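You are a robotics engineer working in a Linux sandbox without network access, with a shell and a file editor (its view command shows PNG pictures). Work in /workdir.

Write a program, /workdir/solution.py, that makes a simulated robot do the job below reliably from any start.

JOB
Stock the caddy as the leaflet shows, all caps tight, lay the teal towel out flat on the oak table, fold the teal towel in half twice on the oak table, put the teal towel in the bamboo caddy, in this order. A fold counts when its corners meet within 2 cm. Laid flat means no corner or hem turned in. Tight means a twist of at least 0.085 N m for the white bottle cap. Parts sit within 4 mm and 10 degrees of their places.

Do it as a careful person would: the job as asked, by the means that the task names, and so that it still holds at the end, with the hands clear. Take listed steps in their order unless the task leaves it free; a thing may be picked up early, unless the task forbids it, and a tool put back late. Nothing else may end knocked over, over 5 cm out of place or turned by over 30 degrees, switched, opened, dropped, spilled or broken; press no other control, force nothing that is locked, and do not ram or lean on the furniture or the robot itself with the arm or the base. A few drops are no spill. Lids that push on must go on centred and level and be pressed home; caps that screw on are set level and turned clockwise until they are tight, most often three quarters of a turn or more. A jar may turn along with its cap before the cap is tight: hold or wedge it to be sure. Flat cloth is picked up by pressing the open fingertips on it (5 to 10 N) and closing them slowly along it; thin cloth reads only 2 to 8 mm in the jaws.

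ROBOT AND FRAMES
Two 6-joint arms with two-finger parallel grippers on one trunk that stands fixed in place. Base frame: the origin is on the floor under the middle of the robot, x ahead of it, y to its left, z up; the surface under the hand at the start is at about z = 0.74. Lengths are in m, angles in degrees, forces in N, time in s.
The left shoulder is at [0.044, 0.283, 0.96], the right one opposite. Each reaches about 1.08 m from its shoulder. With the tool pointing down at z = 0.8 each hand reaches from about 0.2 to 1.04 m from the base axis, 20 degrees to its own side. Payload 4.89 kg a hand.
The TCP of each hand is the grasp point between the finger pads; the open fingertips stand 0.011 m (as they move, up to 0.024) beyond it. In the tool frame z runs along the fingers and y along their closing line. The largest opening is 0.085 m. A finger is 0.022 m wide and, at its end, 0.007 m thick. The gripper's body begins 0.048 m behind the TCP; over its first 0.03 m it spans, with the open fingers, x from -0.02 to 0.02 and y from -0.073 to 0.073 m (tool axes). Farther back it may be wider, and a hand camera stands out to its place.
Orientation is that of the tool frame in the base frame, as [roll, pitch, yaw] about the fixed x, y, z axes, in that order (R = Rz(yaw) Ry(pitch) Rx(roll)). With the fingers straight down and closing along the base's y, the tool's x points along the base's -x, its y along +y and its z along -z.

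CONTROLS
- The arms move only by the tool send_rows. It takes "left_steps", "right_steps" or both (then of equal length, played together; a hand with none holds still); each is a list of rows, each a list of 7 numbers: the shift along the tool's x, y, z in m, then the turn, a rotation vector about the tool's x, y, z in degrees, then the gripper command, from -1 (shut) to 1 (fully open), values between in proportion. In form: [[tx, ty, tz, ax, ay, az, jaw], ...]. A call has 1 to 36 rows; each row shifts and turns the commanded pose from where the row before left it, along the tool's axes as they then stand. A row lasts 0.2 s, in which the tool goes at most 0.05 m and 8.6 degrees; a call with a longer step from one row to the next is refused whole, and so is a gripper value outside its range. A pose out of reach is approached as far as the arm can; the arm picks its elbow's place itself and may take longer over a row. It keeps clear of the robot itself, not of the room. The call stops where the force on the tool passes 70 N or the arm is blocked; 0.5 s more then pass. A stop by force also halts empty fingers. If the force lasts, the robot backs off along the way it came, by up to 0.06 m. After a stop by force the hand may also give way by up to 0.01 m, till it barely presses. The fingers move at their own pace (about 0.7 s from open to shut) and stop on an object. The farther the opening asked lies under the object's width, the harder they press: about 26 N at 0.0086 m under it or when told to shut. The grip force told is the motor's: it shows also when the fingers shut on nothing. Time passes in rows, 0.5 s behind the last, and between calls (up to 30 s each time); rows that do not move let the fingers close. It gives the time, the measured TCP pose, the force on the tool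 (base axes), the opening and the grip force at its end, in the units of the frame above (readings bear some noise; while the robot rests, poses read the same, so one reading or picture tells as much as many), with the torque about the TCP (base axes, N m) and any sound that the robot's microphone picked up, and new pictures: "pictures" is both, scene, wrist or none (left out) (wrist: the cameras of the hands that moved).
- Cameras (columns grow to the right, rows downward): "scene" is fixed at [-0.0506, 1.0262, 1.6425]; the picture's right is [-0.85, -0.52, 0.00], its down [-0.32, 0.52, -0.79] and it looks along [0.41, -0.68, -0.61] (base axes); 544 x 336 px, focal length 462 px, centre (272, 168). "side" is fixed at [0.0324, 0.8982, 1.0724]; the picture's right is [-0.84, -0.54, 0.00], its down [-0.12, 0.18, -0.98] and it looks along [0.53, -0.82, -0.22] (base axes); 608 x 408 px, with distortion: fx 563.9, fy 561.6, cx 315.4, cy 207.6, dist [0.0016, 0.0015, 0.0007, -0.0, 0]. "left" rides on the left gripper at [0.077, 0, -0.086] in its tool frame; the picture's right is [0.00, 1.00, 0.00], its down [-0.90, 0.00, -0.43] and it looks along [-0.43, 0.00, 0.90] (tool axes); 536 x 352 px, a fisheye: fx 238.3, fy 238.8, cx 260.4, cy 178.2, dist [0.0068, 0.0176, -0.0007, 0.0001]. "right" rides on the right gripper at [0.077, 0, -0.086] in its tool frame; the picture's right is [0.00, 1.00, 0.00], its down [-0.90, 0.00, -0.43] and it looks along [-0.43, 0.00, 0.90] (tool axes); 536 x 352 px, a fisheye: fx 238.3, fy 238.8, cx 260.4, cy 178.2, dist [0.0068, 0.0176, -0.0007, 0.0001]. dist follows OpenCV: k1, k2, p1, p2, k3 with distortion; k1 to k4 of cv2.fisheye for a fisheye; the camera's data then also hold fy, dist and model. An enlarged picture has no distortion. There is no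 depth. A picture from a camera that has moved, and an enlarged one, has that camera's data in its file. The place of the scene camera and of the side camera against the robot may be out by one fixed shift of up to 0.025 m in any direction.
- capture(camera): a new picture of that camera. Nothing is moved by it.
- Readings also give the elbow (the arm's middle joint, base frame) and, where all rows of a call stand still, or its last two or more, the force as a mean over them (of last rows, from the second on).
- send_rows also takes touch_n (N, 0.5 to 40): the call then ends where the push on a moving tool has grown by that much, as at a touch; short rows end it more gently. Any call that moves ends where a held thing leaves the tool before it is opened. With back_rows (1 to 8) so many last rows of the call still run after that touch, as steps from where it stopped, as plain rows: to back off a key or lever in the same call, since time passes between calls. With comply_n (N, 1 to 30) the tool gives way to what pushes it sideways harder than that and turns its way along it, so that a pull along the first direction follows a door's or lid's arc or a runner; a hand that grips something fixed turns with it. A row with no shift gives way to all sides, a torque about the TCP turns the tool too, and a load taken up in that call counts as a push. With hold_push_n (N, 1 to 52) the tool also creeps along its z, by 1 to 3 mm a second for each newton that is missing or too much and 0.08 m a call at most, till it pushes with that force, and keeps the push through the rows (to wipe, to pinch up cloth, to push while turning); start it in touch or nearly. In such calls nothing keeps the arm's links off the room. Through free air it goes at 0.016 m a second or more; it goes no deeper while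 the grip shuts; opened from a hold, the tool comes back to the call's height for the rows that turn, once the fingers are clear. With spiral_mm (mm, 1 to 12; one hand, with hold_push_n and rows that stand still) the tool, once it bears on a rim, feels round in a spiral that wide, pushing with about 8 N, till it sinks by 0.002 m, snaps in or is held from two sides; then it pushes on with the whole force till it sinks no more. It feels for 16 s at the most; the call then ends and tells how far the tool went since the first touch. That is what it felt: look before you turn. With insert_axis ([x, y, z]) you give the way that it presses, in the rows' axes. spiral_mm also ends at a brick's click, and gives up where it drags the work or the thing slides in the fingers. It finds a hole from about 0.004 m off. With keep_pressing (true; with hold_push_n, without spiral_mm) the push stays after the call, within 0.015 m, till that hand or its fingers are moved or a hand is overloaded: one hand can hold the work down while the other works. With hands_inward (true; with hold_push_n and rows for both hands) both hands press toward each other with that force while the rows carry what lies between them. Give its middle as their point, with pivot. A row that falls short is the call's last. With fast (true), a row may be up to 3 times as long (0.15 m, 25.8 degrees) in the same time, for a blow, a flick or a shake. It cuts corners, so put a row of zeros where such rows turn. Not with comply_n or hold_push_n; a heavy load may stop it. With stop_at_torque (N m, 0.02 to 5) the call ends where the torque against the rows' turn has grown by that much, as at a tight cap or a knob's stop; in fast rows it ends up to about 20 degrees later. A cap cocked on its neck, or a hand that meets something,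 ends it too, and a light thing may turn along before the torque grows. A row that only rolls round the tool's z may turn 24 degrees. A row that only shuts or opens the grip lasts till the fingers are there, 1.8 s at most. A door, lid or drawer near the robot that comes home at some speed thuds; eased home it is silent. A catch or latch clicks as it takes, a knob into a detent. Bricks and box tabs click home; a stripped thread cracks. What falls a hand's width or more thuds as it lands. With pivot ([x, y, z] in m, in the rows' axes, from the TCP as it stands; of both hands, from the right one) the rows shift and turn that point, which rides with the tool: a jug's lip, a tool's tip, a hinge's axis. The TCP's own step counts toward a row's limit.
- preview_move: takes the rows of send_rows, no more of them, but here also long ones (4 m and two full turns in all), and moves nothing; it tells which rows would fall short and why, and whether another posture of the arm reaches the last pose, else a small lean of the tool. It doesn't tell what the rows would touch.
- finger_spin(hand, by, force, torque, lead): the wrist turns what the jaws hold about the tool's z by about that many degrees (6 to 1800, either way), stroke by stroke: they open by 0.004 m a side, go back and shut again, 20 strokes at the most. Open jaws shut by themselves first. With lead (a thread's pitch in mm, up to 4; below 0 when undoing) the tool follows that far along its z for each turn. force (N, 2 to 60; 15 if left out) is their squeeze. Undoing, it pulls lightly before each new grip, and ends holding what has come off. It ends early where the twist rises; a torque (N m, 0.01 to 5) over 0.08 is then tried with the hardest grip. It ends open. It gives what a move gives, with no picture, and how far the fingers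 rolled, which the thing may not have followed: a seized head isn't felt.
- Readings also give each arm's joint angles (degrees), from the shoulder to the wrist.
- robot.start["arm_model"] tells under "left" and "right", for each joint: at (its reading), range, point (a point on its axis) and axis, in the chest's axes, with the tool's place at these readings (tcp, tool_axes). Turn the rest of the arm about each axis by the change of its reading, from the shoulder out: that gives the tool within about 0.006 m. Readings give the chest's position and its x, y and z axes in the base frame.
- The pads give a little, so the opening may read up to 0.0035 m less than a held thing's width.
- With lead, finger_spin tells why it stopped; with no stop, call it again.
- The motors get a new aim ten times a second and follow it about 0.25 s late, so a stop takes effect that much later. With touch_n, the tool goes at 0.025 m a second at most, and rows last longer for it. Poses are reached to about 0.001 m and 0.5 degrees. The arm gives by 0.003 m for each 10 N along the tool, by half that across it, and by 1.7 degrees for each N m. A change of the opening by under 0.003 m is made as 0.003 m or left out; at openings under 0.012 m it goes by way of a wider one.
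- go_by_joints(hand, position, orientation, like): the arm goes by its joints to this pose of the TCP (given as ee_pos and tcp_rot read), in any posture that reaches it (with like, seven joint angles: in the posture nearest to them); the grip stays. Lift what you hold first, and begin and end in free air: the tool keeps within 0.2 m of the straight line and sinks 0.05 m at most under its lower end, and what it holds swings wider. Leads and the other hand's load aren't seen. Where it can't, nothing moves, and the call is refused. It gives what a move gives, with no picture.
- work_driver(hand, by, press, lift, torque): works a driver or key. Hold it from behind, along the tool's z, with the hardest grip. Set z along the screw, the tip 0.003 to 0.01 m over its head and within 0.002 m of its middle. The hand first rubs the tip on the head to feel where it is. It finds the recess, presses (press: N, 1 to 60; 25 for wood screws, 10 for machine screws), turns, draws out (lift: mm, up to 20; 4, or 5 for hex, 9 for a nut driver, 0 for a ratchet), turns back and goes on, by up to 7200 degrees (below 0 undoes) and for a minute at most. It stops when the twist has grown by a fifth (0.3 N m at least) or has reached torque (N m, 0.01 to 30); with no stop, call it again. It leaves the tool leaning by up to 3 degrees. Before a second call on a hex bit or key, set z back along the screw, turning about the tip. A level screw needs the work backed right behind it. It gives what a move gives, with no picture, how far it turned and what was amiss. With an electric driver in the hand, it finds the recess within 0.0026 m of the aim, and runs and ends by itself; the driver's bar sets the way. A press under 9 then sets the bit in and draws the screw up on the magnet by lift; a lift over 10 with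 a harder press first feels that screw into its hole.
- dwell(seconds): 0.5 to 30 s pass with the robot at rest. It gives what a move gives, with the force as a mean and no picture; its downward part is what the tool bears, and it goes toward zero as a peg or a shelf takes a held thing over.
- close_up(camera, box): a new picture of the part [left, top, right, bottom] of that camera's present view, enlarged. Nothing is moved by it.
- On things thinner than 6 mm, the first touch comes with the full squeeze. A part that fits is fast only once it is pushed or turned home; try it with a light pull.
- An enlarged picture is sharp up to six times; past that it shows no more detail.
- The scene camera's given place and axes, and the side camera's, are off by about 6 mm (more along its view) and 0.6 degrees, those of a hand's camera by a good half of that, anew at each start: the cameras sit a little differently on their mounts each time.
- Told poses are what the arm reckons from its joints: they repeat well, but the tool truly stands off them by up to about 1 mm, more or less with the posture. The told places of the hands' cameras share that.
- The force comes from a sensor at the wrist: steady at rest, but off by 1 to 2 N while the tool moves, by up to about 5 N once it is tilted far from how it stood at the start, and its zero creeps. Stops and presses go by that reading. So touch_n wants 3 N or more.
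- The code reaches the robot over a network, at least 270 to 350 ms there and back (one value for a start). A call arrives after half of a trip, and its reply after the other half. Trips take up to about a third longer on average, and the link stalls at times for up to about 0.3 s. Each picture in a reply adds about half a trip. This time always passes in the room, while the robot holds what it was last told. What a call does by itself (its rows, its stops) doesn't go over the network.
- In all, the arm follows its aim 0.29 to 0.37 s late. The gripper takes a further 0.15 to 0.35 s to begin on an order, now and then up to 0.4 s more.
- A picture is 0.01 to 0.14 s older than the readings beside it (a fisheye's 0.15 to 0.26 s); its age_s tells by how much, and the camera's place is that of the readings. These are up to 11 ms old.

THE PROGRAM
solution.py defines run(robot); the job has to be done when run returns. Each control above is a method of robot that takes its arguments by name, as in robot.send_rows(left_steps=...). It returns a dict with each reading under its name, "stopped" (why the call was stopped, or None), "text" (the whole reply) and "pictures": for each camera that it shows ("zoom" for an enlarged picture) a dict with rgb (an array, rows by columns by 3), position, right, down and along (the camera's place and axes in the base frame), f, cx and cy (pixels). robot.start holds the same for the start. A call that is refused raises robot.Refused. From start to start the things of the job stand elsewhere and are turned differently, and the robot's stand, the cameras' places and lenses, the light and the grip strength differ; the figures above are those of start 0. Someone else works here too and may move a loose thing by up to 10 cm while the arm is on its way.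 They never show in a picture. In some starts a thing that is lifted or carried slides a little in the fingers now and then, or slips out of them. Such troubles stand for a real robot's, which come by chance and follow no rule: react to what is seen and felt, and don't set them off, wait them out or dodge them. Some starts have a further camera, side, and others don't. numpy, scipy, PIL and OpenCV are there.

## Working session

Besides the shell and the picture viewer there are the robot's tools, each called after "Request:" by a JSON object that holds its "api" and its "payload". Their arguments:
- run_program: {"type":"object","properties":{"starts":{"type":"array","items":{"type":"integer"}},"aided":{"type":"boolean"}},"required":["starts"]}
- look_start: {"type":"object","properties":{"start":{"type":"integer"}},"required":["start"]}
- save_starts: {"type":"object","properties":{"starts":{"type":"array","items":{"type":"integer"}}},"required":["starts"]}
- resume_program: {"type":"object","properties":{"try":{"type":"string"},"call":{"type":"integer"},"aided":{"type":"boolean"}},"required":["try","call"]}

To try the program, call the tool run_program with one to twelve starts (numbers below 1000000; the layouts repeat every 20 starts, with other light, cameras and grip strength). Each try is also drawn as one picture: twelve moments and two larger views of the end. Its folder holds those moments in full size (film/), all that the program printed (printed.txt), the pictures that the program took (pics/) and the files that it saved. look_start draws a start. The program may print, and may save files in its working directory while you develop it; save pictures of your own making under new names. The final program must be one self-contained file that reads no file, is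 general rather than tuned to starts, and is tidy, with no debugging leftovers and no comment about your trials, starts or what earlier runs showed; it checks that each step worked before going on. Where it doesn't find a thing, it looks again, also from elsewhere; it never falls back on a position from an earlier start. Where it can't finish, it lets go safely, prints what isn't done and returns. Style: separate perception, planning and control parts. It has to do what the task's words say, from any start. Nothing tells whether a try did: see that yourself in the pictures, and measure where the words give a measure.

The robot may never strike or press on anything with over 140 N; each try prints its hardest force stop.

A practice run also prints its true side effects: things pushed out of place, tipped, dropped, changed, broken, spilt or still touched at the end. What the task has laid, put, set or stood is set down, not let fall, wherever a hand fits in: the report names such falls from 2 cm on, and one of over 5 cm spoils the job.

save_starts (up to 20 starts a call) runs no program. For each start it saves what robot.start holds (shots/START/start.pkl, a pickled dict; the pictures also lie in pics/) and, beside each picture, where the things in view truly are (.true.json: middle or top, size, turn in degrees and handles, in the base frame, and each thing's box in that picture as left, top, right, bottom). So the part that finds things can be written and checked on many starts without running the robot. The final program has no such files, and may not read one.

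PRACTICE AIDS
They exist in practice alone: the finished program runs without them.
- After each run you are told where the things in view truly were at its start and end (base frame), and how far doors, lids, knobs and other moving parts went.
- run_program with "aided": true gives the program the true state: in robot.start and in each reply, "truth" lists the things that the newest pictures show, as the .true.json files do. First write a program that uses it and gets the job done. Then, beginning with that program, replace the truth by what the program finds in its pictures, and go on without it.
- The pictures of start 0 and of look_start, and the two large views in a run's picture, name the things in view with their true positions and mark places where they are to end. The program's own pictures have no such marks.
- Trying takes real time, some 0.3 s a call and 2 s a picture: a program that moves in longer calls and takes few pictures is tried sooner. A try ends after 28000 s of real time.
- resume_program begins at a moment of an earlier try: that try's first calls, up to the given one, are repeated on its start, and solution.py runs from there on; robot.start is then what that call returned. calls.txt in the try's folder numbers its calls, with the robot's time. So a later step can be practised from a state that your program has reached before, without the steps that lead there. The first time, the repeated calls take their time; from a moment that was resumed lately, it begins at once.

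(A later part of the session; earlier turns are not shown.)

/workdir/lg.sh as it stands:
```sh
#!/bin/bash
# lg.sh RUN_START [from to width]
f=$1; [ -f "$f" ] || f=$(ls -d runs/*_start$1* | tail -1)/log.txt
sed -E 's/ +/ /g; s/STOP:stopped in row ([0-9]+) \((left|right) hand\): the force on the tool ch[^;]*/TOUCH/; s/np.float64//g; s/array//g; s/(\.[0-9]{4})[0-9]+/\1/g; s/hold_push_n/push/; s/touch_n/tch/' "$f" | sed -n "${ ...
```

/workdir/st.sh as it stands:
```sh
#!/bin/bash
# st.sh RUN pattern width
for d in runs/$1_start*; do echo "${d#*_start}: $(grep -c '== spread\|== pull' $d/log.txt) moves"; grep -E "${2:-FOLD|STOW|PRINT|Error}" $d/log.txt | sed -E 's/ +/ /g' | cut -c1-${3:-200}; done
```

Request:
{"api": "run_program", "payload": {"starts": [124,126,130,131,137,132,134,136,142,145,147,148], "aided": true}}

```text
start 124: the program ran to its end; ended at 767 s after 336 calls; force stops 0; side effects: none; picture: runs/061_start124/film.png
truly, at the start (base frame, m): micellar water bottle middle [0.486, 0.394, 0.791], turned 164.0 degrees; cotton pad jar middle [0.496, 0.274, 0.773], turned -118.0 degrees; face brush middle [0.57, 0.281, 0.787], turned 118.0 degrees; white bottle cap middle [0.371, 0.277, 0.749], turned 45.0 degrees; bamboo jar lid middle [0.586, 0.38, 0.747], turned -142.0 degrees; brush cover middle [0.674, 0.131, 0.753], turned -154.0 degrees; teal towel middle [0.573, -0.402, 0.759], its own corners [[0.589, -0.326, 0.743], [0.619, -0.45, 0.743], [0.558, -0.569, 0.745], [0.522, -0.328, 0.743]], 40% lying open; oak table top [0.638, -0.02, 0.74], turned -90.0 degrees; bamboo caddy top [0.5, 0.017, 0.75], turned -6.0 degrees; bamboo caddy middle [0.504, 0.057, 0.756], turned -6.0 degrees; leaflet middle [0.844, 0.08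, 0.873], turned -86.0 degrees; purple colour pan middle [0.523, 0.495, 0.745], turned -90.0 degrees; dust cover middle [0.603, 0.495, 0.745], turned -90.0 degrees; orange colour pan middle [0.443, 0.495, 0.745], turned -90.0 degrees; dust cover middle [0.368, 0.495, 0.745], turned -90.0 degrees
truly, at the end (base frame, m): micellar water bottle middle [0.45, 0.167, 0.801], turned 126.0 degrees; cotton pad jar middle [0.515, 0.162, 0.783], turned -124.0 degrees; face brush middle [0.584, 0.155, 0.797], turned 112.0 degrees; white bottle cap middle [0.45, 0.167, 0.849], turned -173.0 degrees; bamboo jar lid middle [0.515, 0.162, 0.816], turned -147.0 degrees; brush cover middle [0.584, 0.155, 0.839], turned 170.0 degrees; teal towel middle [0.492, 0.017, 0.766], its own corners [[0.418, -0.043, 0.765], [0.419, -0.043, 0.759], [0.425, -0.048, 0.753], [0.431, -0.048, 0.773]], 23% lying open; oak table top [0.638, -0.02, 0.74], turned -90.0 degrees; bamboo caddy top [0.5, 0.017, 0.75], turned -6.0 degrees; orange colour pan middle [0.443, 0.495, 0.745], turned -90.0 degrees; purple colour pan middle [0.523, 0.495, 0.745], turned -90.0 degrees; dust cover middle [0.368, 0.495, 0.745], turned -90.0 degrees; red colour pan middle [0.443, 0.57, 0.745], turned -90.0 degrees; pink colour pan middle [0.523, 0.57, 0.745], turned -90.0 degrees; hair claw middle [0.518, -0.68, 0.792], turned -20.0 degrees; dust cover middle [0.603, 0.495, 0.745], turned -90.0 degrees
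setback: the second fold is not neat
done

start 126: the program ran to its end; ended at 530 s after 241 calls; force stops 0; side effects: none; picture: runs/061_start126/film.png
truly, at the start (base frame, m): micellar water bottle middle [0.606, 0.348, 0.791], turned -39.0 degrees; cotton pad jar middle [0.464, 0.365, 0.773], turned 171.0 degrees; face brush middle [0.625, 0.256, 0.787], turned 60.0 degrees; white bottle cap middle [0.576, 0.431, 0.749], turned -61.0 degrees; bamboo jar lid middle [0.339, 0.449, 0.747], turned 106.0 degrees; brush cover middle [0.624, 0.157, 0.753], turned -166.0 degrees; teal towel middle [0.564, -0.401, 0.76], its own corners [[0.588, -0.311, 0.745], [0.612, -0.447, 0.743], [0.567, -0.538, 0.784], [0.474, -0.309, 0.743]], 39% lying open; oak table top [0.588, 0.03, 0.74], turned -90.0 degrees; bamboo caddy top [0.388, 0.175, 0.75], turned -90.0 degrees; leaflet middle [0.784, 0.086, 0.873], turned -93.0 degrees; dust cover middle [0.553, 0.545, 0.745], turned -90.0 degrees; bamboo caddy middle [0.428, 0.175, 0.756], turned -90.0 degrees; purple colour pan middle [0.473, 0.545, 0.745], turned -90.0 degrees; dust cover middle [0.553, 0.62, 0.745], turned -90.0 degrees; leaflet middle [0.727, 0.71, 0.873], turned -90.0 degrees
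truly, at the end (base frame, m): micellar water bottle middle [0.535, 0.241, 0.801], turned -175.0 degrees; cotton pad jar middle [0.533, 0.174, 0.783], turned -99.0 degrees; face brush middle [0.534, 0.106, 0.797], turned 90.0 degrees; white bottle cap middle [0.535, 0.241, 0.849], turned 80.0 degrees; bamboo jar lid middle [0.533, 0.174, 0.815], turned 35.0 degrees; brush cover middle [0.534, 0.106, 0.839], turned -158.0 degrees; teal towel middle [0.386, 0.176, 0.762], its own corners [[0.319, 0.247, 0.753], [0.316, 0.241, 0.771], [0.316, 0.254, 0.765], [0.319, 0.249, 0.759]], 26% lying open; oak table top [0.588, 0.03, 0.74], turned -90.0 degrees; bamboo caddy top [0.388, 0.175, 0.75], turned -90.0 degrees; hair claw middle [0.468, -0.63, 0.792], turned -20.0 degrees; purple colour pan middle [0.473, 0.545, 0.745], turned -90.0 degrees; orange colour pan middle [0.393, 0.545, 0.745], turned -90.0 degrees; cream pot middle [0.358, -0.64, 0.785], turned -90.0 degrees; dust cover middle [0.553, 0.545, 0.745], turned -90.0 degrees; dust cover middle [0.318, 0.545, 0.745], turned -90.0 degrees; pink colour pan middle [0.473, 0.62, 0.745], turned -90.0 degrees
done

start 130: the program ran to its end; ended at 554 s after 246 calls; force stops 0; side effects: none; picture: runs/061_start130/film.png
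truly, at the start (base frame, m): micellar water bottle middle [0.477, 0.394, 0.791], turned -102.0 degrees; cotton pad jar middle [0.715, -0.066, 0.773], turned -40.0 degrees; face brush middle [0.787, 0.24, 0.787], turned 161.0 degrees; white bottle cap middle [0.631, 0.264, 0.749], turned 10.0 degrees; bamboo jar lid middle [0.547, 0.319, 0.747], turned -6.0 degrees; brush cover middle [0.766, 0.177, 0.753], turned -117.0 degrees; teal towel middle [0.674, -0.472, 0.761], its own corners [[0.691, -0.408, 0.743], [0.709, -0.527, 0.743], [0.641, -0.581, 0.796], [0.631, -0.369, 0.743]], 35% lying open; oak table top [0.738, -0.02, 0.74], turned -90.0 degrees; bamboo caddy top [0.538, 0.125, 0.75], turned -90.0 degrees; bamboo caddy middle [0.578, 0.125, 0.756], turned -90.0 degrees; purple colour pan middle [0.623, 0.495, 0.745], turned -90.0 degrees; dust cover middle [0.703, 0.495, 0.745], turned -90.0 degrees; orange colour pan middle [0.543, 0.495, 0.745], turned -90.0 degrees; leaflet middle [0.953, 0.094, 0.873], turned -93.0 degrees; dust cover middle [0.468, 0.495, 0.745], turned -90.0 degrees; pink colour pan middle [0.623, 0.57, 0.745], turned -90.0 degrees
truly, at the end (base frame, m): micellar water bottle middle [0.685, 0.191, 0.801], turned 129.0 degrees; cotton pad jar middle [0.683, 0.125, 0.783], turned -129.0 degrees; face brush middle [0.683, 0.055, 0.797], turned 161.0 degrees; white bottle cap middle [0.685, 0.191, 0.849], turned 94.0 degrees; bamboo jar lid middle [0.683, 0.125, 0.815], turned -96.0 degrees; brush cover middle [0.683, 0.055, 0.839], turned -154.0 degrees; teal towel middle [0.535, 0.138, 0.762], its own corners [[0.462, 0.205, 0.753], [0.466, 0.2, 0.772], [0.469, 0.214, 0.768], [0.466, 0.211, 0.763]], 26% lying open; oak table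 top [0.738, -0.02, 0.74], turned -90.0 degrees; bamboo caddy top [0.538, 0.125, 0.75], turned -90.0 degrees; dust cover middle [0.468, 0.495, 0.745], turned -90.0 degrees; orange colour pan middle [0.543, 0.495, 0.745], turned -90.0 degrees; dust cover middle [0.468, 0.57, 0.745], turned -90.0 degrees; red colour pan middle [0.543, 0.57, 0.745], turned -90.0 degrees; cream pot middle [0.508, -0.69, 0.785], turned -90.0 degrees; purple colour pan middle [0.623, 0.495, 0.745], turned -90.0 degrees; pink colour pan middle [0.623, 0.57, 0.745], turned -90.0 degrees
done

start 131: the program ran to its end; ended at 523 s after 244 calls; force stops 0; side effects: none; picture: runs/061_start131/film.png
truly, at the start (base frame, m): micellar water bottle middle [0.474, 0.37, 0.791], turned 86.0 degrees; cotton pad jar middle [0.372, 0.32, 0.773], turned -80.0 degrees; face brush middle [0.755, 0.229, 0.787], turned 85.0 degrees; white bottle cap middle [0.563, 0.289, 0.749], turned 32.0 degrees; bamboo jar lid middle [0.717, 0.291, 0.747], turned -88.0 degrees; brush cover middle [0.752, -0.004, 0.753], turned 151.0 degrees; teal towel middle [0.633, -0.411, 0.758], its own corners [[0.645, -0.332, 0.743], [0.68, -0.452, 0.742], [0.623, -0.578, 0.744], [0.536, -0.317, 0.743]], 41% lying open; oak table top [0.688, -0.02, 0.74], turned -90.0 degrees; bamboo caddy top [0.488, 0.125, 0.75], turned -90.0 degrees; bamboo caddy middle [0.528, 0.125, 0.756], turned -90.0 degrees; leaflet middle [0.916, 0.098, 0.873], turned -90.0 degrees; hair claw middle [0.568, -0.68, 0.792], turned -20.0 degrees; yellow dish middle [0.723, -0.67, 0.751], turned -90.0 degrees; dust cover middle [0.653, 0.495, 0.745], turned -90.0 degrees; purple colour pan middle [0.573, 0.495, 0.745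], turned -90.0 degrees; orange colour pan middle [0.493, 0.495, 0.745], turned -90.0 degrees
truly, at the end (base frame, m): micellar water bottle middle [0.635, 0.191, 0.801], turned -84.0 degrees; cotton pad jar middle [0.634, 0.127, 0.783], turned -153.0 degrees; face brush middle [0.634, 0.055, 0.797], turned 85.0 degrees; white bottle cap middle [0.635, 0.191, 0.849], turned 132.0 degrees; bamboo jar lid middle [0.634, 0.127, 0.815], turned -177.0 degrees; brush cover middle [0.634, 0.055, 0.839], turned 151.0 degrees; teal towel middle [0.486, 0.128, 0.762], its own corners [[0.425, 0.203, 0.753], [0.417, 0.196, 0.77], [0.422, 0.208, 0.764], [0.421, 0.203, 0.759]], 26% lying open; oak table top [0.688, -0.02, 0.74], turned -90.0 degrees; bamboo caddy top [0.488, 0.125, 0.75], turned -90.0 degrees; orange colour pan middle [0.493, 0.495, 0.745], turned -90.0 degrees; dust cover middle [0.418, 0.495, 0.745], turned -90.0 degrees; purple colour pan middle [0.573, 0.495, 0.745], turned -90.0 degrees; red colour pan middle [0.493, 0.57, 0.745], turned -90.0 degrees; dust cover middle [0.418, 0.57, 0.745], turned -90.0 degrees; cream pot middle [0.458, -0.69, 0.785], turned -90.0 degrees; pink colour pan middle [0.573, 0.57, 0.745], turned -90.0 degrees
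done

start 137: the program ran to its end; ended at 634 s after 283 calls; force stops 0; side effects: none; picture: runs/061_start137/film.png
truly, at the start (base frame, m): micellar water bottle middle [0.257, 0.282, 0.791], turned 112.0 degrees; cotton pad jar middle [0.365, 0.334, 0.773], turned 167.0 degrees; face brush middle [0.621, 0.024, 0.787], turned -167.0 degrees; white bottle cap middle [0.614, 0.223, 0.749], turned 100.0 degrees; bamboo jar lid middle [0.606, 0.364, 0.747], turned 9.0 degrees; brush cover middle [0.612, 0.088, 0.753], turned -84.0 degrees; teal towel middle [0.463, -0.459, 0.759], its own corners [[0.498, -0.397, 0.743], [0.488, -0.521, 0.742], [0.44, -0.585, 0.776], [0.422, -0.372, 0.743]], 38% lying open; oak table top [0.538, -0.02, 0.74], turned -90.0 degrees; bamboo caddy top [0.433, 0.008, 0.75], turned 9.0 degrees; leaflet middle [0.767, 0.12, 0.873], turned -90.0 degrees; bamboo caddy middle [0.427, 0.047, 0.756], turned 9.0 degrees
truly, at the end (base frame, m): micellar water bottle middle [0.348, 0.14, 0.801], turned 106.0 degrees; cotton pad jar middle [0.412, 0.15, 0.783], turned 176.0 degrees; face brush middle [0.481, 0.161, 0.797], turned -159.0 degrees; white bottle cap middle [0.348, 0.14, 0.849], turned -100.0 degrees; bamboo jar lid middle [0.412, 0.15, 0.815], turned 18.0 degrees; brush cover middle [0.481, 0.161, 0.839], turned -75.0 degrees; teal towel middle [0.434, 0.006, 0.762], its own corners [[0.375, -0.074, 0.754], [0.376, -0.07, 0.772], [0.367, -0.069, 0.766], [0.374, -0.071, 0.761]], 26% lying open; oak table top [0.538, -0.02, 0.74], turned -90.0 degrees; bamboo caddy top [0.433, 0.007, 0.75], turned 9.0 degrees; purple colour pan middle [0.423, 0.495, 0.745], turned -90.0 degrees; dust cover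 middle [0.503, 0.495, 0.745], turned -90.0 degrees; orange colour pan middle [0.343, 0.495, 0.745], turned -90.0 degrees; pink colour pan middle [0.423, 0.57, 0.745], turned -90.0 degrees; hair claw middle [0.418, -0.68, 0.792], turned -20.0 degrees; dust cover middle [0.503, 0.57, 0.745], turned -90.0 degrees; red colour pan middle [0.343, 0.57, 0.745], turned -90.0 degrees
setback: stopped in row 7 (left hand): the held thing left the tool; the commanded pose is now the measured one
done

start 132: the program ran to its end; ended at 571 s after 253 calls; force stops 0; side effects: none; picture: runs/061_start132/film.png
truly, at the start (base frame, m): micellar water bottle middle [0.43, 0.517, 0.791], turned 133.0 degrees; cotton pad jar middle [0.286, 0.494, 0.773], turned 103.0 degrees; face brush middle [0.353, 0.486, 0.787], turned -170.0 degrees; white bottle cap middle [0.605, 0.467, 0.749], turned -53.0 degrees; bamboo jar lid middle [0.601, 0.276, 0.747], turned 114.0 degrees; brush cover middle [0.508, 0.451, 0.753], turned -149.0 degrees; teal towel middle [0.49, -0.3, 0.758], its own corners [[0.51, -0.215, 0.743], [0.539, -0.342, 0.742], [0.477, -0.433, 0.785], [0.399, -0.198, 0.743]], 40% lying open; oak table top [0.538, 0.13, 0.74], turned -90.0 degrees; bamboo caddy top [0.338, 0.275, 0.75], turned -90.0 degrees; dust cover middle [0.503, 0.645, 0.745], turned -90.0 degrees; purple colour pan middle [0.423, 0.645, 0.745], turned -90.0 degrees; dust cover middle [0.503, 0.72, 0.745], turned -90.0 degrees; orange colour pan middle [0.343, 0.645, 0.745], turned -90.0 degrees; pink colour pan middle [0.423, 0.72, 0.745], turned -90.0 degrees; bamboo caddy middle [0.378, 0.275, 0.756], turned -90.0 degrees; leaflet middle [0.767, 0.247, 0.873],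 turned -87.0 degrees
truly, at the end (base frame, m): micellar water bottle middle [0.485, 0.341, 0.801], turned -100.0 degrees; cotton pad jar middle [0.484, 0.275, 0.783], turned 174.0 degrees; face brush middle [0.483, 0.206, 0.797], turned -170.0 degrees; white bottle cap middle [0.485, 0.341, 0.849], turned 164.0 degrees; bamboo jar lid middle [0.484, 0.275, 0.815], turned 167.0 degrees; brush cover middle [0.483, 0.206, 0.839], turned -149.0 degrees; teal towel middle [0.336, 0.276, 0.762], its own corners [[0.271, 0.346, 0.753], [0.266, 0.344, 0.771], [0.271, 0.356, 0.764], [0.273, 0.355, 0.759]], 26% lying open; oak table top [0.538, 0.13, 0.74], turned -90.0 degrees; bamboo caddy top [0.338, 0.275, 0.75], turned -90.0 degrees; hair claw middle [0.418, -0.53, 0.792], turned -20.0 degrees; cream pot middle [0.308, -0.54, 0.785], turned -90.0 degrees; folded blue shorts middle [0.369, -0.595, 0.764], turned -89.0 degrees; bamboo caddy middle [0.378, 0.275, 0.756], turned -90.0 degrees; yellow dish middle [0.573, -0.52, 0.751], turned -90.0 degrees; folded purple shorts middle [0.361, -0.598, 0.748], turned -91.0 degrees; purple colour pan middle [0.423, 0.645, 0.745], turned -90.0 degrees
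done

start 134: the program ran to its end; ended at 547 s after 240 calls; force stops 0; side effects: none; picture: runs/061_start134/film.png
truly, at the start (base frame, m): micellar water bottle middle [0.379, 0.349, 0.791], turned 95.0 degrees; cotton pad jar middle [0.282, 0.269, 0.773], turned 152.0 degrees; face brush middle [0.611, 0.207, 0.787], turned -147.0 degrees; white bottle cap middle [0.292, 0.395, 0.749], turned 94.0 degrees; bamboo jar lid middle [0.508, 0.289, 0.747], turned 109.0 degrees; brush cover middle [0.609, 0.079, 0.753], turned -39.0 degrees; teal towel middle [0.465, -0.381, 0.759], its own corners [[0.486, -0.31, 0.743], [0.504, -0.431, 0.743], [0.421, -0.526, 0.744], [0.418, -0.265, 0.743]], 38% lying open; oak table top [0.538, -0.02, 0.74], turned -90.0 degrees; bamboo caddy top [0.431, 0.007, 0.75], turned 16.0 degrees; leaflet middle [0.767, 0.12, 0.873], turned -90.0 degrees; yellow dish middle [0.573, -0.67, 0.751], turned -90.0 degrees; pink shorts middle [0.752, -0.709, 0.776], its own corners (two of the hem, then the upper outer ends) [[0.707, -0.698, 0.744], [0.716, -0.829, 0.744], [0.82, -0.827, 0.748], [0.845, -0.679, 0.745]], the middle of its top edge [0.772, -0.785, 0.744], 18% lying open; bamboo caddy middle [0.42, 0.046, 0.756], turned 16.0 degrees; laundry basket middle [0.758, -0.73, 0.782], turned -90.0 degrees
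truly, at the end (base frame, m): micellar water bottle middle [0.329, 0.129, 0.801], turned 36.0 degrees; cotton pad jar middle [0.391, 0.145, 0.783], turned 168.0 degrees; face brush middle [0.459, 0.166, 0.797], turned -131.0 degrees; white bottle cap middle [0.329, 0.129, 0.849], turned -126.0 degrees; bamboo jar lid middle [0.391, 0.145, 0.815], turned 125.0 degrees; brush cover middle [0.459, 0.166, 0.839], turned -23.0 degrees; teal towel middle [0.425, 0.005, 0.762], its own corners [[0.368, -0.075, 0.753], [0.378, -0.078, 0.771], [0.364, -0.074, 0.764], [0.363, -0.073, 0.758]], 26% lying open; oak table top [0.538, -0.02, 0.74], turned -90.0 degrees; bamboo caddy top [0.431, 0.007, 0.75], turned 16.0 degrees; purple colour pan middle [0.423, 0.495, 0.745], turned -90.0 degrees; dust cover middle [0.503, 0.495, 0.745], turned -90.0 degrees; orange colour pan middle [0.343, 0.495, 0.745], turned -90.0 degrees; pink colour pan middle [0.423, 0.57, 0.745], turned -90.0 degrees; dust cover middle [0.503, 0.57, 0.745], turned -90.0 degrees; hair claw middle [0.418, -0.68, 0.792], turned -20.0 degrees; red colour pan middle [0.343, 0.57, 0.745], turned -90.0 degrees
done

start 136: the program ran to its end; ended at 496 s after 234 calls; force stops 0; side effects: none; picture: runs/061_start136/film.png
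truly, at the start (base frame, m): micellar water bottle middle [0.365, 0.393, 0.791], turned -43.0 degrees; cotton pad jar middle [0.574, 0.368, 0.773], turned 98.0 degrees; face brush middle [0.553, 0.283, 0.787], turned -174.0 degrees; white bottle cap middle [0.444, 0.284, 0.749], turned 5.0 degrees; bamboo jar lid middle [0.628, 0.152, 0.747], turned 105.0 degrees; brush cover middle [0.468, 0.335, 0.753], turned -158.0 degrees; teal towel middle [0.568, -0.451, 0.758], its own corners [[0.582, -0.362, 0.743], [0.615, -0.49, 0.742], [0.572, -0.587, 0.782], [0.477, -0.356, 0.743]], 39% lying open; oak table top [0.588, -0.02, 0.74], turned -90.0 degrees; bamboo caddy top [0.388, 0.125, 0.75], turned -90.0 degrees; bamboo caddy middle [0.428, 0.125, 0.756], turned -90.0 degrees; dust cover middle [0.553, 0.495, 0.745], turned -90.0 degrees; purple colour pan middle [0.473, 0.495, 0.745], turned -90.0 degrees; orange colour pan middle [0.393, 0.495, 0.745], turned -90.0 degrees; leaflet middle [0.811, 0.065, 0.873], turned -92.0 degrees; dust cover middle [0.553, 0.57, 0.745], turned -90.0 degrees; pink colour pan middle [0.473, 0.57, 0.745], turned -90.0 degrees
truly, at the end (base frame, m): micellar water bottle middle [0.535, 0.191, 0.801], turned 15.0 degrees; cotton pad jar middle [0.533, 0.126, 0.783], turned 8.0 degrees; face brush middle [0.533, 0.056, 0.797], turned -175.0 degrees; white bottle cap middle [0.535, 0.191, 0.849], turned 106.0 degrees; bamboo jar lid middle [0.533, 0.126, 0.815], turned -1.0 degrees; brush cover middle [0.533, 0.056, 0.839], turned 172.0 degrees; teal towel middle [0.387, 0.121, 0.763], its own corners [[0.315, 0.183, 0.753], [0.319, 0.192, 0.772], [0.314, 0.192, 0.764], [0.315, 0.189, 0.759]], 25% lying open; oak table top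 [0.588, -0.02, 0.74], turned -90.0 degrees; bamboo caddy top [0.388, 0.125, 0.75], turned -90.0 degrees; purple colour pan middle [0.473, 0.495, 0.745], turned -90.0 degrees; orange colour pan middle [0.393, 0.495, 0.745], turned -90.0 degrees; dust cover middle [0.553, 0.495, 0.745], turned -90.0 degrees; pink colour pan middle [0.473, 0.57, 0.745], turned -90.0 degrees; dust cover middle [0.318, 0.495, 0.745], turned -90.0 degrees; red colour pan middle [0.393, 0.57, 0.745], turned -90.0 degrees; hair claw middle [0.468, -0.68, 0.792], turned -20.0 degrees
done

start 142: the program ran to its end; ended at 523 s after 223 calls; force stops 0; side effects: none; picture: runs/061_start142/film.png
truly, at the start (base frame, m): micellar water bottle middle [0.416, 0.35, 0.791], turned 89.0 degrees; cotton pad jar middle [0.379, 0.436, 0.773], turned -20.0 degrees; face brush middle [0.724, 0.352, 0.787], turned -5.0 degrees; white bottle cap middle [0.47, 0.431, 0.749], turned 93.0 degrees; bamboo jar lid middle [0.606, 0.446, 0.747], turned 156.0 degrees; brush cover middle [0.667, 0.223, 0.753], turned -99.0 degrees; teal towel middle [0.608, -0.428, 0.761], its own corners [[0.632, -0.336, 0.743], [0.667, -0.448, 0.743], [0.651, -0.488, 0.754], [0.537, -0.365, 0.743]], 34% lying open; oak table top [0.638, 0.03, 0.74], turned -90.0 degrees; bamboo caddy top [0.438, 0.175, 0.75], turned -90.0 degrees; bamboo caddy middle [0.478, 0.175, 0.756], turned -90.0 degrees; leaflet middle [0.864, 0.184, 0.873], turned -90.0 degrees; purple colour pan middle [0.523, 0.545, 0.745], turned -90.0 degrees; dust cover middle [0.603, 0.545, 0.745], turned -90.0 degrees; orange colour pan middle [0.443, 0.545, 0.745], turned -90.0 degrees
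truly, at the end (base frame, m): micellar water bottle middle [0.585, 0.24, 0.801], turned -33.0 degrees; cotton pad jar middle [0.585, 0.176, 0.783], turned -87.0 degrees; face brush middle [0.584, 0.105, 0.797], turned -6.0 degrees; white bottle cap middle [0.585, 0.24, 0.849], turned -118.0 degrees; bamboo jar lid middle [0.585, 0.176, 0.815], turned 66.0 degrees; brush cover middle [0.584, 0.105, 0.839], turned -129.0 degrees; teal towel middle [0.435, 0.177, 0.762], its own corners [[0.37, 0.249, 0.753], [0.366, 0.243, 0.774], [0.367, 0.255, 0.764], [0.366, 0.252, 0.759]], 26% lying open; oak table top [0.638, 0.03, 0.74], turned -90.0 degrees; bamboo caddy top [0.438, 0.175, 0.75], turned -90.0 degrees; hair claw middle [0.518, -0.63, 0.792], turned -20.0 degrees; cream pot middle [0.408, -0.64, 0.785], turned -90.0 degrees; orange colour pan middle [0.443, 0.545, 0.745], turned -90.0 degrees; purple colour pan middle [0.523, 0.545, 0.745], turned -90.0 degrees; dust cover middle [0.368, 0.545, 0.745], turned -90.0 degrees; red colour pan middle [0.443, 0.62, 0.745], turned -90.0 degrees; dust cover middle [0.603, 0.545, 0.745], turned -90.0 degrees
done

start 145: the program ran to its end; ended at 491 s after 223 calls; force stops 0; side effects: none; picture: runs/061_start145/film.png
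truly, at the start (base frame, m): micellar water bottle middle [0.377, 0.39, 0.791], turned 171.0 degrees; cotton pad jar middle [0.51, 0.424, 0.773], turned -108.0 degrees; face brush middle [0.613, 0.329, 0.787], turned -102.0 degrees; white bottle cap middle [0.5, 0.315, 0.749], turned 42.0 degrees; bamboo jar lid middle [0.664, -0.049, 0.747], turned -80.0 degrees; brush cover middle [0.683, 0.15, 0.753], turned -74.0 degrees; teal towel middle [0.604, -0.447, 0.759], its own corners [[0.627, -0.363, 0.743], [0.642, -0.499, 0.743], [0.638, -0.561, 0.76], [0.57, -0.37, 0.743]], 32% lying open; oak table top [0.638, -0.02, 0.74], turned -90.0 degrees; bamboo caddy top [0.438, 0.125, 0.75], turned -90.0 degrees; bamboo caddy middle [0.478, 0.125, 0.756], turned -90.0 degrees; leaflet middle [0.866, 0.135, 0.873], turned -88.0 degrees; dust cover middle [0.603, 0.495, 0.745], turned -90.0 degrees
truly, at the end (base frame, m): micellar water bottle middle [0.585, 0.191, 0.801], turned 58.0 degrees; cotton pad jar middle [0.584, 0.124, 0.783], turned -48.0 degrees; face brush middle [0.584, 0.055, 0.797], turned -102.0 degrees; white bottle cap middle [0.585, 0.191, 0.849], turned -154.0 degrees; bamboo jar lid middle [0.584, 0.124, 0.815], turned 10.0 degrees; brush cover middle [0.584, 0.055, 0.839], turned -88.0 degrees; teal towel middle [0.436, 0.127, 0.762], its own corners [[0.368, 0.196, 0.753], [0.368, 0.194, 0.772], [0.369, 0.208, 0.763], [0.373, 0.206, 0.757]], 26% lying open; oak table top [0.638, -0.02, 0.74], turned -90.0 degrees; bamboo caddy top [0.438, 0.125, 0.75], turned -90.0 degrees; orange colour pan middle [0.443, 0.495, 0.745], turned -90.0 degrees; purple colour pan middle [0.523, 0.495, 0.745], turned -90.0 degrees; dust cover middle [0.368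, 0.495, 0.745], turned -90.0 degrees; red colour pan middle [0.443, 0.57, 0.745], turned -90.0 degrees; pink colour pan middle [0.523, 0.57, 0.745], turned -90.0 degrees; dust cover middle [0.603, 0.495, 0.745], turned -90.0 degrees; dust cover middle [0.368, 0.57, 0.745], turned -90.0 degrees
done

start 147: the program ran to its end; ended at 536 s after 246 calls; force stops 0; side effects: none; picture: runs/061_start147/film.png
truly, at the start (base frame, m): micellar water bottle middle [0.408, 0.305, 0.791], turned -96.0 degrees; cotton pad jar middle [0.523, 0.337, 0.773], turned 180.0 degrees; face brush middle [0.493, -0.061, 0.787], turned -169.0 degrees; white bottle cap middle [0.627, 0.258, 0.749], turned 180.0 degrees; bamboo jar lid middle [0.311, 0.314, 0.747], turned -150.0 degrees; brush cover middle [0.482, 0.412, 0.753], turned 77.0 degrees; teal towel middle [0.58, -0.429, 0.758], its own corners [[0.595, -0.346, 0.743], [0.63, -0.472, 0.742], [0.569, -0.591, 0.758], [0.541, -0.359, 0.743]], 39% lying open; oak table top [0.588, -0.02, 0.74], turned -90.0 degrees; bamboo caddy top [0.388, 0.125, 0.75], turned -90.0 degrees; leaflet middle [0.78, 0.205, 0.873], turned -95.0 degrees; bamboo caddy middle [0.428, 0.125, 0.756], turned -90.0 degrees; dust cover middle [0.553, 0.495, 0.745], turned -90.0 degrees; purple colour pan middle [0.473, 0.495, 0.745], turned -90.0 degrees; hair claw middle [0.468, -0.68, 0.792], turned -20.0 degrees; dust cover middle [0.553, 0.57, 0.745], turned -90.0 degrees; orange colour pan middle [0.393, 0.495, 0.745], turned -90.0 degrees
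truly, at the end (base frame, m): micellar water bottle middle [0.535, 0.191, 0.801], turned -61.0 degrees; cotton pad jar middle [0.534, 0.124, 0.783], turned -90.0 degrees; face brush middle [0.534, 0.055, 0.797], turned -169.0 degrees; white bottle cap middle [0.535, 0.191, 0.849], turned -42.0 degrees; bamboo jar lid middle [0.534, 0.124, 0.815], turned -38.0 degrees; brush cover middle [0.534, 0.055, 0.839], turned 77.0 degrees; teal towel middle [0.386, 0.129, 0.762], its own corners [[0.317, 0.2, 0.753], [0.315, 0.194, 0.77], [0.319, 0.206, 0.764], [0.321, 0.203, 0.758]], 26% lying open; oak table top [0.588, -0.02, 0.74], turned -90.0 degrees; bamboo caddy top [0.388, 0.125, 0.75], turned -90.0 degrees; purple colour pan middle [0.473, 0.495, 0.745], turned -90.0 degrees; orange colour pan middle [0.393, 0.495, 0.745], turned -90.0 degrees; dust cover middle [0.553, 0.495, 0.745], turned -90.0 degrees; pink colour pan middle [0.473, 0.57, 0.745], turned -90.0 degrees; dust cover middle [0.318, 0.495, 0.745], turned -90.0 degrees; red colour pan middle [0.393, 0.57, 0.745], turned -90.0 degrees; hair claw middle [0.468, -0.68, 0.792], turned -20.0 degrees
done

start 148: the program ran to its end; ended at 648 s after 296 calls; force stops 0; side effects: none; picture: runs/061_start148/film.png
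truly, at the start (base frame, m): micellar water bottle middle [0.635, 0.337, 0.791], turned 43.0 degrees; cotton pad jar middle [0.716, 0.217, 0.773], turned -112.0 degrees; face brush middle [0.567, 0.354, 0.787], turned 61.0 degrees; white bottle cap middle [0.673, 0.088, 0.749], turned 155.0 degrees; bamboo jar lid middle [0.491, 0.371, 0.747], turned -48.0 degrees; brush cover middle [0.411, 0.281, 0.753], turned 94.0 degrees; teal towel middle [0.562, -0.438, 0.76], its own corners [[0.58, -0.358, 0.747], [0.605, -0.484, 0.743], [0.552, -0.584, 0.775], [0.467, -0.343, 0.743]], 40% lying open; oak table top [0.638, -0.02, 0.74], turned -90.0 degrees; bamboo caddy top [0.438, 0.125, 0.75], turned -90.0 degrees; bamboo caddy middle [0.478, 0.125, 0.756], turned -90.0 degrees; leaflet middle [0.867, 0.12, 0.873], turned -90.0 degrees; dust cover middle [0.603, 0.495, 0.745], turned -90.0 degrees; purple colour pan middle [0.523, 0.495, 0.745], turned -90.0 degrees; orange colour pan middle [0.443, 0.495, 0.745], turned -90.0 degrees; dust cover middle [0.368, 0.495, 0.745], turned -90.0 degrees
truly, at the end (base frame, m): micellar water bottle middle [0.584, 0.193, 0.801], turned 99.0 degrees; cotton pad jar middle [0.582, 0.126, 0.783], turned -23.0 degrees; face brush middle [0.584, 0.055, 0.797], turned 61.0 degrees; white bottle cap middle [0.584, 0.193, 0.849], turned -17.0 degrees; bamboo jar lid middle [0.582, 0.126, 0.815], turned -135.0 degrees; brush cover middle [0.584, 0.055, 0.839], turned 39.0 degrees; teal towel middle [0.434, 0.129, 0.763], its own corners [[0.367, 0.195, 0.753], [0.361, 0.19, 0.771], [0.36, 0.197, 0.765], [0.361, 0.194, 0.759]], 25% lying open; oak table top [0.638, -0.02, 0.74], turned -90.0 degrees; bamboo caddy top [0.438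, 0.125, 0.75], turned -90.0 degrees; orange colour pan middle [0.443, 0.495, 0.745], turned -90.0 degrees; purple colour pan middle [0.523, 0.495, 0.745], turned -90.0 degrees; dust cover middle [0.368, 0.495, 0.745], turned -90.0 degrees; red colour pan middle [0.443, 0.57, 0.745], turned -90.0 degrees; pink colour pan middle [0.523, 0.57, 0.745], turned -90.0 degrees; hair claw middle [0.518, -0.68, 0.792], turned -20.0 degrees; dust cover middle [0.603, 0.495, 0.745], turned -90.0 degrees
setback: stopped in row 7 (left hand): the held thing left the tool; the commanded pose is now the measured one
done
```

```bash
cd /workdir; ./st.sh 061 'FOLD[12]|STOW|CLEAR|FOLDLEAN' 110; for s in 137 148; do n=$(grep -n 'held thing left' runs/061_start$s/log.txt | head -1 | cut -d: -f1); ./lg.sh runs/061_start$s/log.txt $((n-6)) $((n+9)) 150; echo; done
```

```text
124: 6 moves
 FOLDLEAN [-0.03 0. ] 45
 FOLD1 L [2,8,8] R [6,5,7] box [144,303,145,296] f1.00 r0.016 ok
 FOLD2 spread 68/82 [[2,7,7],[4,10,12],[10,-58,57]] box [141,153,150,145] f0.99 r0.068 NO
 FOLDLEAN [-0.03 0. ] 45
 FOLD1 L [6,3,11] R [8,6,12] box [145,299,144,300] f1.00 r0.017 ok
 FOLD2 spread 25/27 [[5,3,5],[9,9,9],[-3,-13,18]] box [148,156,146,145] f0.99 r0.019 ok
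 STOW spread 14/21 [[4,6,6],[4,7,12],[1,-6,20]] box [142,133,155,126] f0.99 r0.022 ok mid [-1,10]
 CLEAR 0.037 (161, 'left', array([0.448, 0.167, 0.918]))
126: 2 moves
 FOLDLEAN [-0.01 0.01] 45
 FOLD1 L [-2,5,10] R [-2,2,6] box [142,300,150,294] f1.00 r0.009 ok
 FOLD2 spread 14/21 [[-2,6,6],[-6,9,11],[-9,-5,18]] box [145,153,143,146] f1.00 r0.010 ok
 STOW spread 13/19 [[0,2,6],[-3,7,12],[-3,-6,18]] box [147,153,140,145] f1.00 r0.009 ok mid [-1,-1]
 CLEAR 0.036 (170, 'left', array([0.532, 0.241, 0.918]))
130: 3 moves
 FOLDLEAN [-0.04 0.04] 45
 FOLD1 L [6,0,17] R [3,2,5] box [144,300,144,295] f1.00 r0.011 ok
 FOLD2 spread 18/22 [[4,3,10],[9,15,12],[4,-1,19]] box [147,157,148,143] f0.99 r0.011 ok
 STOW spread 14/20 [[4,6,10],[7,9,15],[4,-5,19]] box [154,153,140,142] f0.99 r0.011 ok mid [-1,12]
 CLEAR 0.026 (210, 'left', array([ 0.644, -0.084, 0.799]))
131: 2 moves
 FOLDLEAN [-0.02 0.01] 45
 FOLD1 L [-6,8,8] R [3,4,6] box [142,303,144,297] f1.00 r0.010 ok
 FOLD2 spread 17/19 [[-5,6,6],[-2,13,10],[-9,-2,17]] box [145,154,148,142] f0.99 r0.015 ok
 STOW spread 13/20 [[-4,0,6],[-3,5,11],[-8,-7,17]] box [152,151,144,143] f0.99 r0.011 ok mid [0,1]
 CLEAR 0.035 (170, 'left', array([0.632, 0.191, 0.917]))
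132: 2 moves
 FOLDLEAN [0. 0.] 45
 FOLD1 L [-3,3,9] R [4,3,7] box [144,304,143,297] f1.00 r0.017 ok
 FOLD2 spread 15/23 [[-4,3,6],[-5,6,11],[-12,-7,18]] box [148,151,145,147] f0.99 r0.018 ok
 STOW spread 13/19 [[2,9,6],[0,10,11],[-5,-2,18]] box [152,153,142,144] f0.99 r0.014 ok mid [-1,-2]
 CLEAR 0.036 (175, 'left', array([0.482, 0.342, 0.918]))
134: 2 moves
 FOLDLEAN [-0.04 0.01] 45
 FOLD1 L [5,4,6] R [9,3,5] box [146,300,144,298] f1.00 r0.010 ok
 FOLD2 spread 16/18 [[5,3,5],[5,9,10],[-5,-4,17]] box [148,156,148,146] f0.99 r0.010 ok
 STOW spread 16/21 [[3,5,5],[2,4,11],[-5,-9,18]] box [148,146,148,142] f0.99 r0.010 ok mid [-2,7]
 CLEAR 0.036 (165, 'left', array([0.327, 0.129, 0.918]))
136: 2 moves
 FOLDLEAN [-0.05 0. ] 45
 FOLD1 L [0,9,9] R [-5,6,7] box [145,306,150,298] f0.99 r0.010 ok
 FOLD2 spread 14/23 [[-1,9,5],[1,14,11],[2,12,19]] box [136,148,150,146] f1.00 r0.010 ok
 STOW spread 10/21 [[0,6,6],[-1,9,11],[4,9,19]] box [142,143,145,143] f1.00 r0.009 ok mid [-1,-7]
 CLEAR 0.036 (163, 'left', array([0.532, 0.191, 0.918]))
137: 3 moves
 FOLDLEAN [-0.03 0.01] 45
 FOLD1 L [7,2,12] R [5,3,7] box [145,300,144,299] f1.00 r0.010 ok
 FOLD2 spread 13/19 [[4,3,7],[2,7,13],[-4,-5,18]] box [145,153,145,144] f0.99 r0.015 ok
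 STOW spread 9/18 [[3,1,7],[6,7,12],[4,-1,18]] box [148,148,145,144] f0.99 r0.012 ok mid [0,-1]
 CLEAR 0.036 (194, 'left', array([0.345, 0.139, 0.918]))
142: 2 moves
 FOLDLEAN [0. 0.] 45
 FOLD1 L [-6,5,5] R [-1,1,8] box [148,301,146,296] f1.00 r0.010 ok
 FOLD2 spread 13/22 [[-5,5,6],[-4,8,11],[-6,-5,21]] box [143,153,144,145] f0.99 r0.012 ok
 STOW spread 12/22 [[-4,3,6],[-3,6,11],[-4,-6,21]] box [146,150,144,143] f1.00 r0.012 ok mid [-2,0]
 CLEAR 0.035 (150, 'left', array([0.583, 0.241, 0.917]))
145: 2 moves
 FOLDLEAN [0. 0.] 45
 FOLD1 L [2,5,6] R [-3,6,6] box [141,303,149,298] f1.00 r0.008 ok
 FOLD2 spread 13/20 [[2,6,5],[-4,7,11],[-5,-5,19]] box [142,153,144,145] f0.99 r0.009 ok
 STOW spread 14/20 [[5,10,4],[0,12,10],[0,-2,19]] box [147,157,139,145] f1.00 r0.010 ok mid [-1,-1]
 CLEAR 0.035 (150, 'left', array([0.583, 0.191, 0.917]))
147: 3 moves
 FOLDLEAN [0. 0.] 45
 FOLD1 L [4,5,5] R [3,4,6] box [146,300,144,294] f1.00 r0.015 ok
 FOLD2 spread 17/20 [[4,4,5],[1,7,11],[-6,-8,17]] box [147,155,144,145] f0.99 r0.016 ok
 STOW spread 13/18 [[4,3,5],[2,6,11],[-2,-6,17]] box [152,154,142,141] f0.99 r0.011 ok mid [-1,1]
 CLEAR 0.024 (222, 'right', array([ 0.479, -0.148, 0.785]))
148: 2 moves
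 FOLDLEAN [0. 0.] 45
 FOLD1 L [-6,8,9] R [-3,4,6] box [150,302,147,297] f1.00 r0.011 ok
 FOLD2 spread 19/21 [[-7,7,6],[-1,19,9],[-2,7,17]] box [141,157,147,146] f0.99 r0.027 ok
 STOW spread 8/20 [[-6,-1,6],[-7,2,12],[-6,-5,18]] box [147,141,144,140] f0.99 r0.019 ok mid [-2,0]
 CLEAR 0.035 (222, 'left', array([0.58 , 0.192, 0.917]))
60 look left
 PART bottle [0.2575 0.2814 0.74 ] moved 0.0009 err [ 0.5 -0.6] like 0.8444
61 t116 l [0.2602 0.279 0.8098] y-37 F[0.7, -0.8, 0.3] T0.01 w0.0661 g0.1 tch=5 
62 t118 l [0.2601 0.2789 0.8099] y-37 F[0.3, -0.3, 0.3] T0.02 w0.0414 g24.6 
== set_aside
 CARRY [15, 15, 15, 15, 15, 15, 15]
63 t120 l [0.3553 0.2806 0.8242] y3 F[0.7, 0.0, -1.4] T-0.01 w0.0141 g1.5 STOP:stopped in row 7 (left hand): the held thing left the tool; the command
PRINT setback: stopped in row 7 (left hand): the held thing left the tool; the commanded pose is now the measured one
== recover
64 t122 l [0.3554 0.2806 0.8242] y3 F[0.8, -0.2, -1.4] T-0.03 w0.03 g0.0 
65 t124 l [0.355 0.2808 0.9303] y3 F[1.3, 0.1, -0.9] T-0.03 w0.03 g0.1 
== retrieve bottle
66 t128 l [0.6209 0.0998 1.079 ] y0 F[0.7, 0.1, -0.5] T-0.01 w0.0851 g0.1 r [ 0.6199 -0.4497 1.0802] y0 F[-0.6, 0.0, -0.4] T0.0 w0.0851 g0.1 
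67 look left
68 t131 l [0.62 0.4197 1.0807] y0 F[1.3, 0.7, 0.8] T-0.01 w0.0851 g0.1 r [ 0.6208 -0.2201 1.0804] y-0 F[0.0, -0.7, -0.1] T0.0 w0.0851 g0.0 
69 look left

70 t135 l [0.4096 0.2813 0.8034] y60 F[0.1, -0.6, 0.3] T0.01 w0.0525 g0.1 
71 look left
 PART cover [0.4105 0.2806 0.74 ] moved 0.0009 err [-0.5 -0.4] like 0.8496
72 t138 l [0.4106 0.2803 0.7693] y60 F[0.7, 0.0, -0.5] T0.0 w0.0525 g0.1 tch=5 
73 t139 l [0.4106 0.2802 0.7694] y60 F[0.7, 0.0, -0.2] T0.01 w0.0268 g30.0 
 CARRY [55, 55, 55, 100, 125, 130, 130]
74 t141 l [0.4508 0.2393 0.8247] y49 F[-0.3, -0.9, -0.8] T0.01 w0.0 g22.2 STOP:stopped in row 7 (left hand): the held thing left the tool; the command
PRINT setback: stopped in row 7 (left hand): the held thing left the tool; the commanded pose is now the measured one
== recover
75 t143 l [0.4504 0.2396 0.8248] y49 F[-0.2, -0.7, -0.7] T-0.01 w0.0161 g0.0 
76 t145 l [0.4501 0.2394 0.9303] y49 F[0.2, -0.1, -1.1] T0.01 w0.0161 g0.1 
== retrieve cover
77 t148 l [0.6208 0.0993 1.0791] y-0 F[0.1, -1.0, -0.4] T-0.01 w0.0853 g0.0 r [ 0.6205 -0.4501 1.0791] y0 F[-0.9, 0.3, 0.2] T0.0 w0.0853 g0.1 
78 look left
79 t152 l [0.6189 0.4205 1.08 ] y0 F[0.5, -1.0, -0.7] T0.01 w0.0853 g0.0 r [ 0.6194 -0.2198 1.0817] y0 F[-0.5, -0.4, 0.8] T0.0 w0.0853 g0.1 
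80 look left
```

```bash
cd /workdir; ls runs/061_start124/z* runs/061_start148/z*; python3 mont.py v/a.png 3 0.8 runs/061_start124/zFOLD2_*.png runs/061_start148/zFOLD2_*.png runs/061_start130/zFOLD2_*.png runs/061_start137/zFOLD2_*.png runs/061_start145/zFOLD2_*.png 2>&1 | tail -2; cat mont.py
```

```text
runs/061_start124/zFOLD1_14.png
runs/061_start124/zFOLD1_6.png
runs/061_start124/zFOLD2_17.png
runs/061_start124/zFOLD2_9.png
runs/061_start124/zSTOW_18.png
runs/061_start148/zFOLD1_4.png
runs/061_start148/zFOLD2_7.png
runs/061_start148/zSTOW_8.png
import cv2, numpy as np, sys
def mont(files, cols, out, scale=1.0, labels=None):
    ims=[cv2.imread(f) if isinstance(f,str) else f for f in files]
    ims=[cv2.resize(i,None,fx=scale,fy=scale,interpolation=cv2.INTER_AREA if scale<1 else cv2.INTER_CUBIC) if i is not None else np.zeros((10,10,3),np.uint8) for i in ims]
    h=max(i.shape[0] for i in ims); w=max(i.shape[1] for i in ims)
    rows=(len(ims)+cols-1)//cols
    M=np.zeros((rows*h,cols*w,3),np.uint8)
    for k,i in enumerate(ims):
        r,c=divmod(k,cols); M[r*h:r*h+i.shape[0],c*w:c*w+i.shape[1]]=i
        if labels: cv2.putText(M,str(labels[k]),(c*w+4,r*h+16),0,0.5,(0,255,255),1)
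    cv2.imwrite(out,M)
if __name__=='__main__':
    out=sys.argv[1]; cols=int(sys.argv[2]); sc=float(sys.argv[3]); f=sys.argv[4:]
    mont(f,cols,out,sc,[x.split('/')[-1][:-4] for x in f])
```

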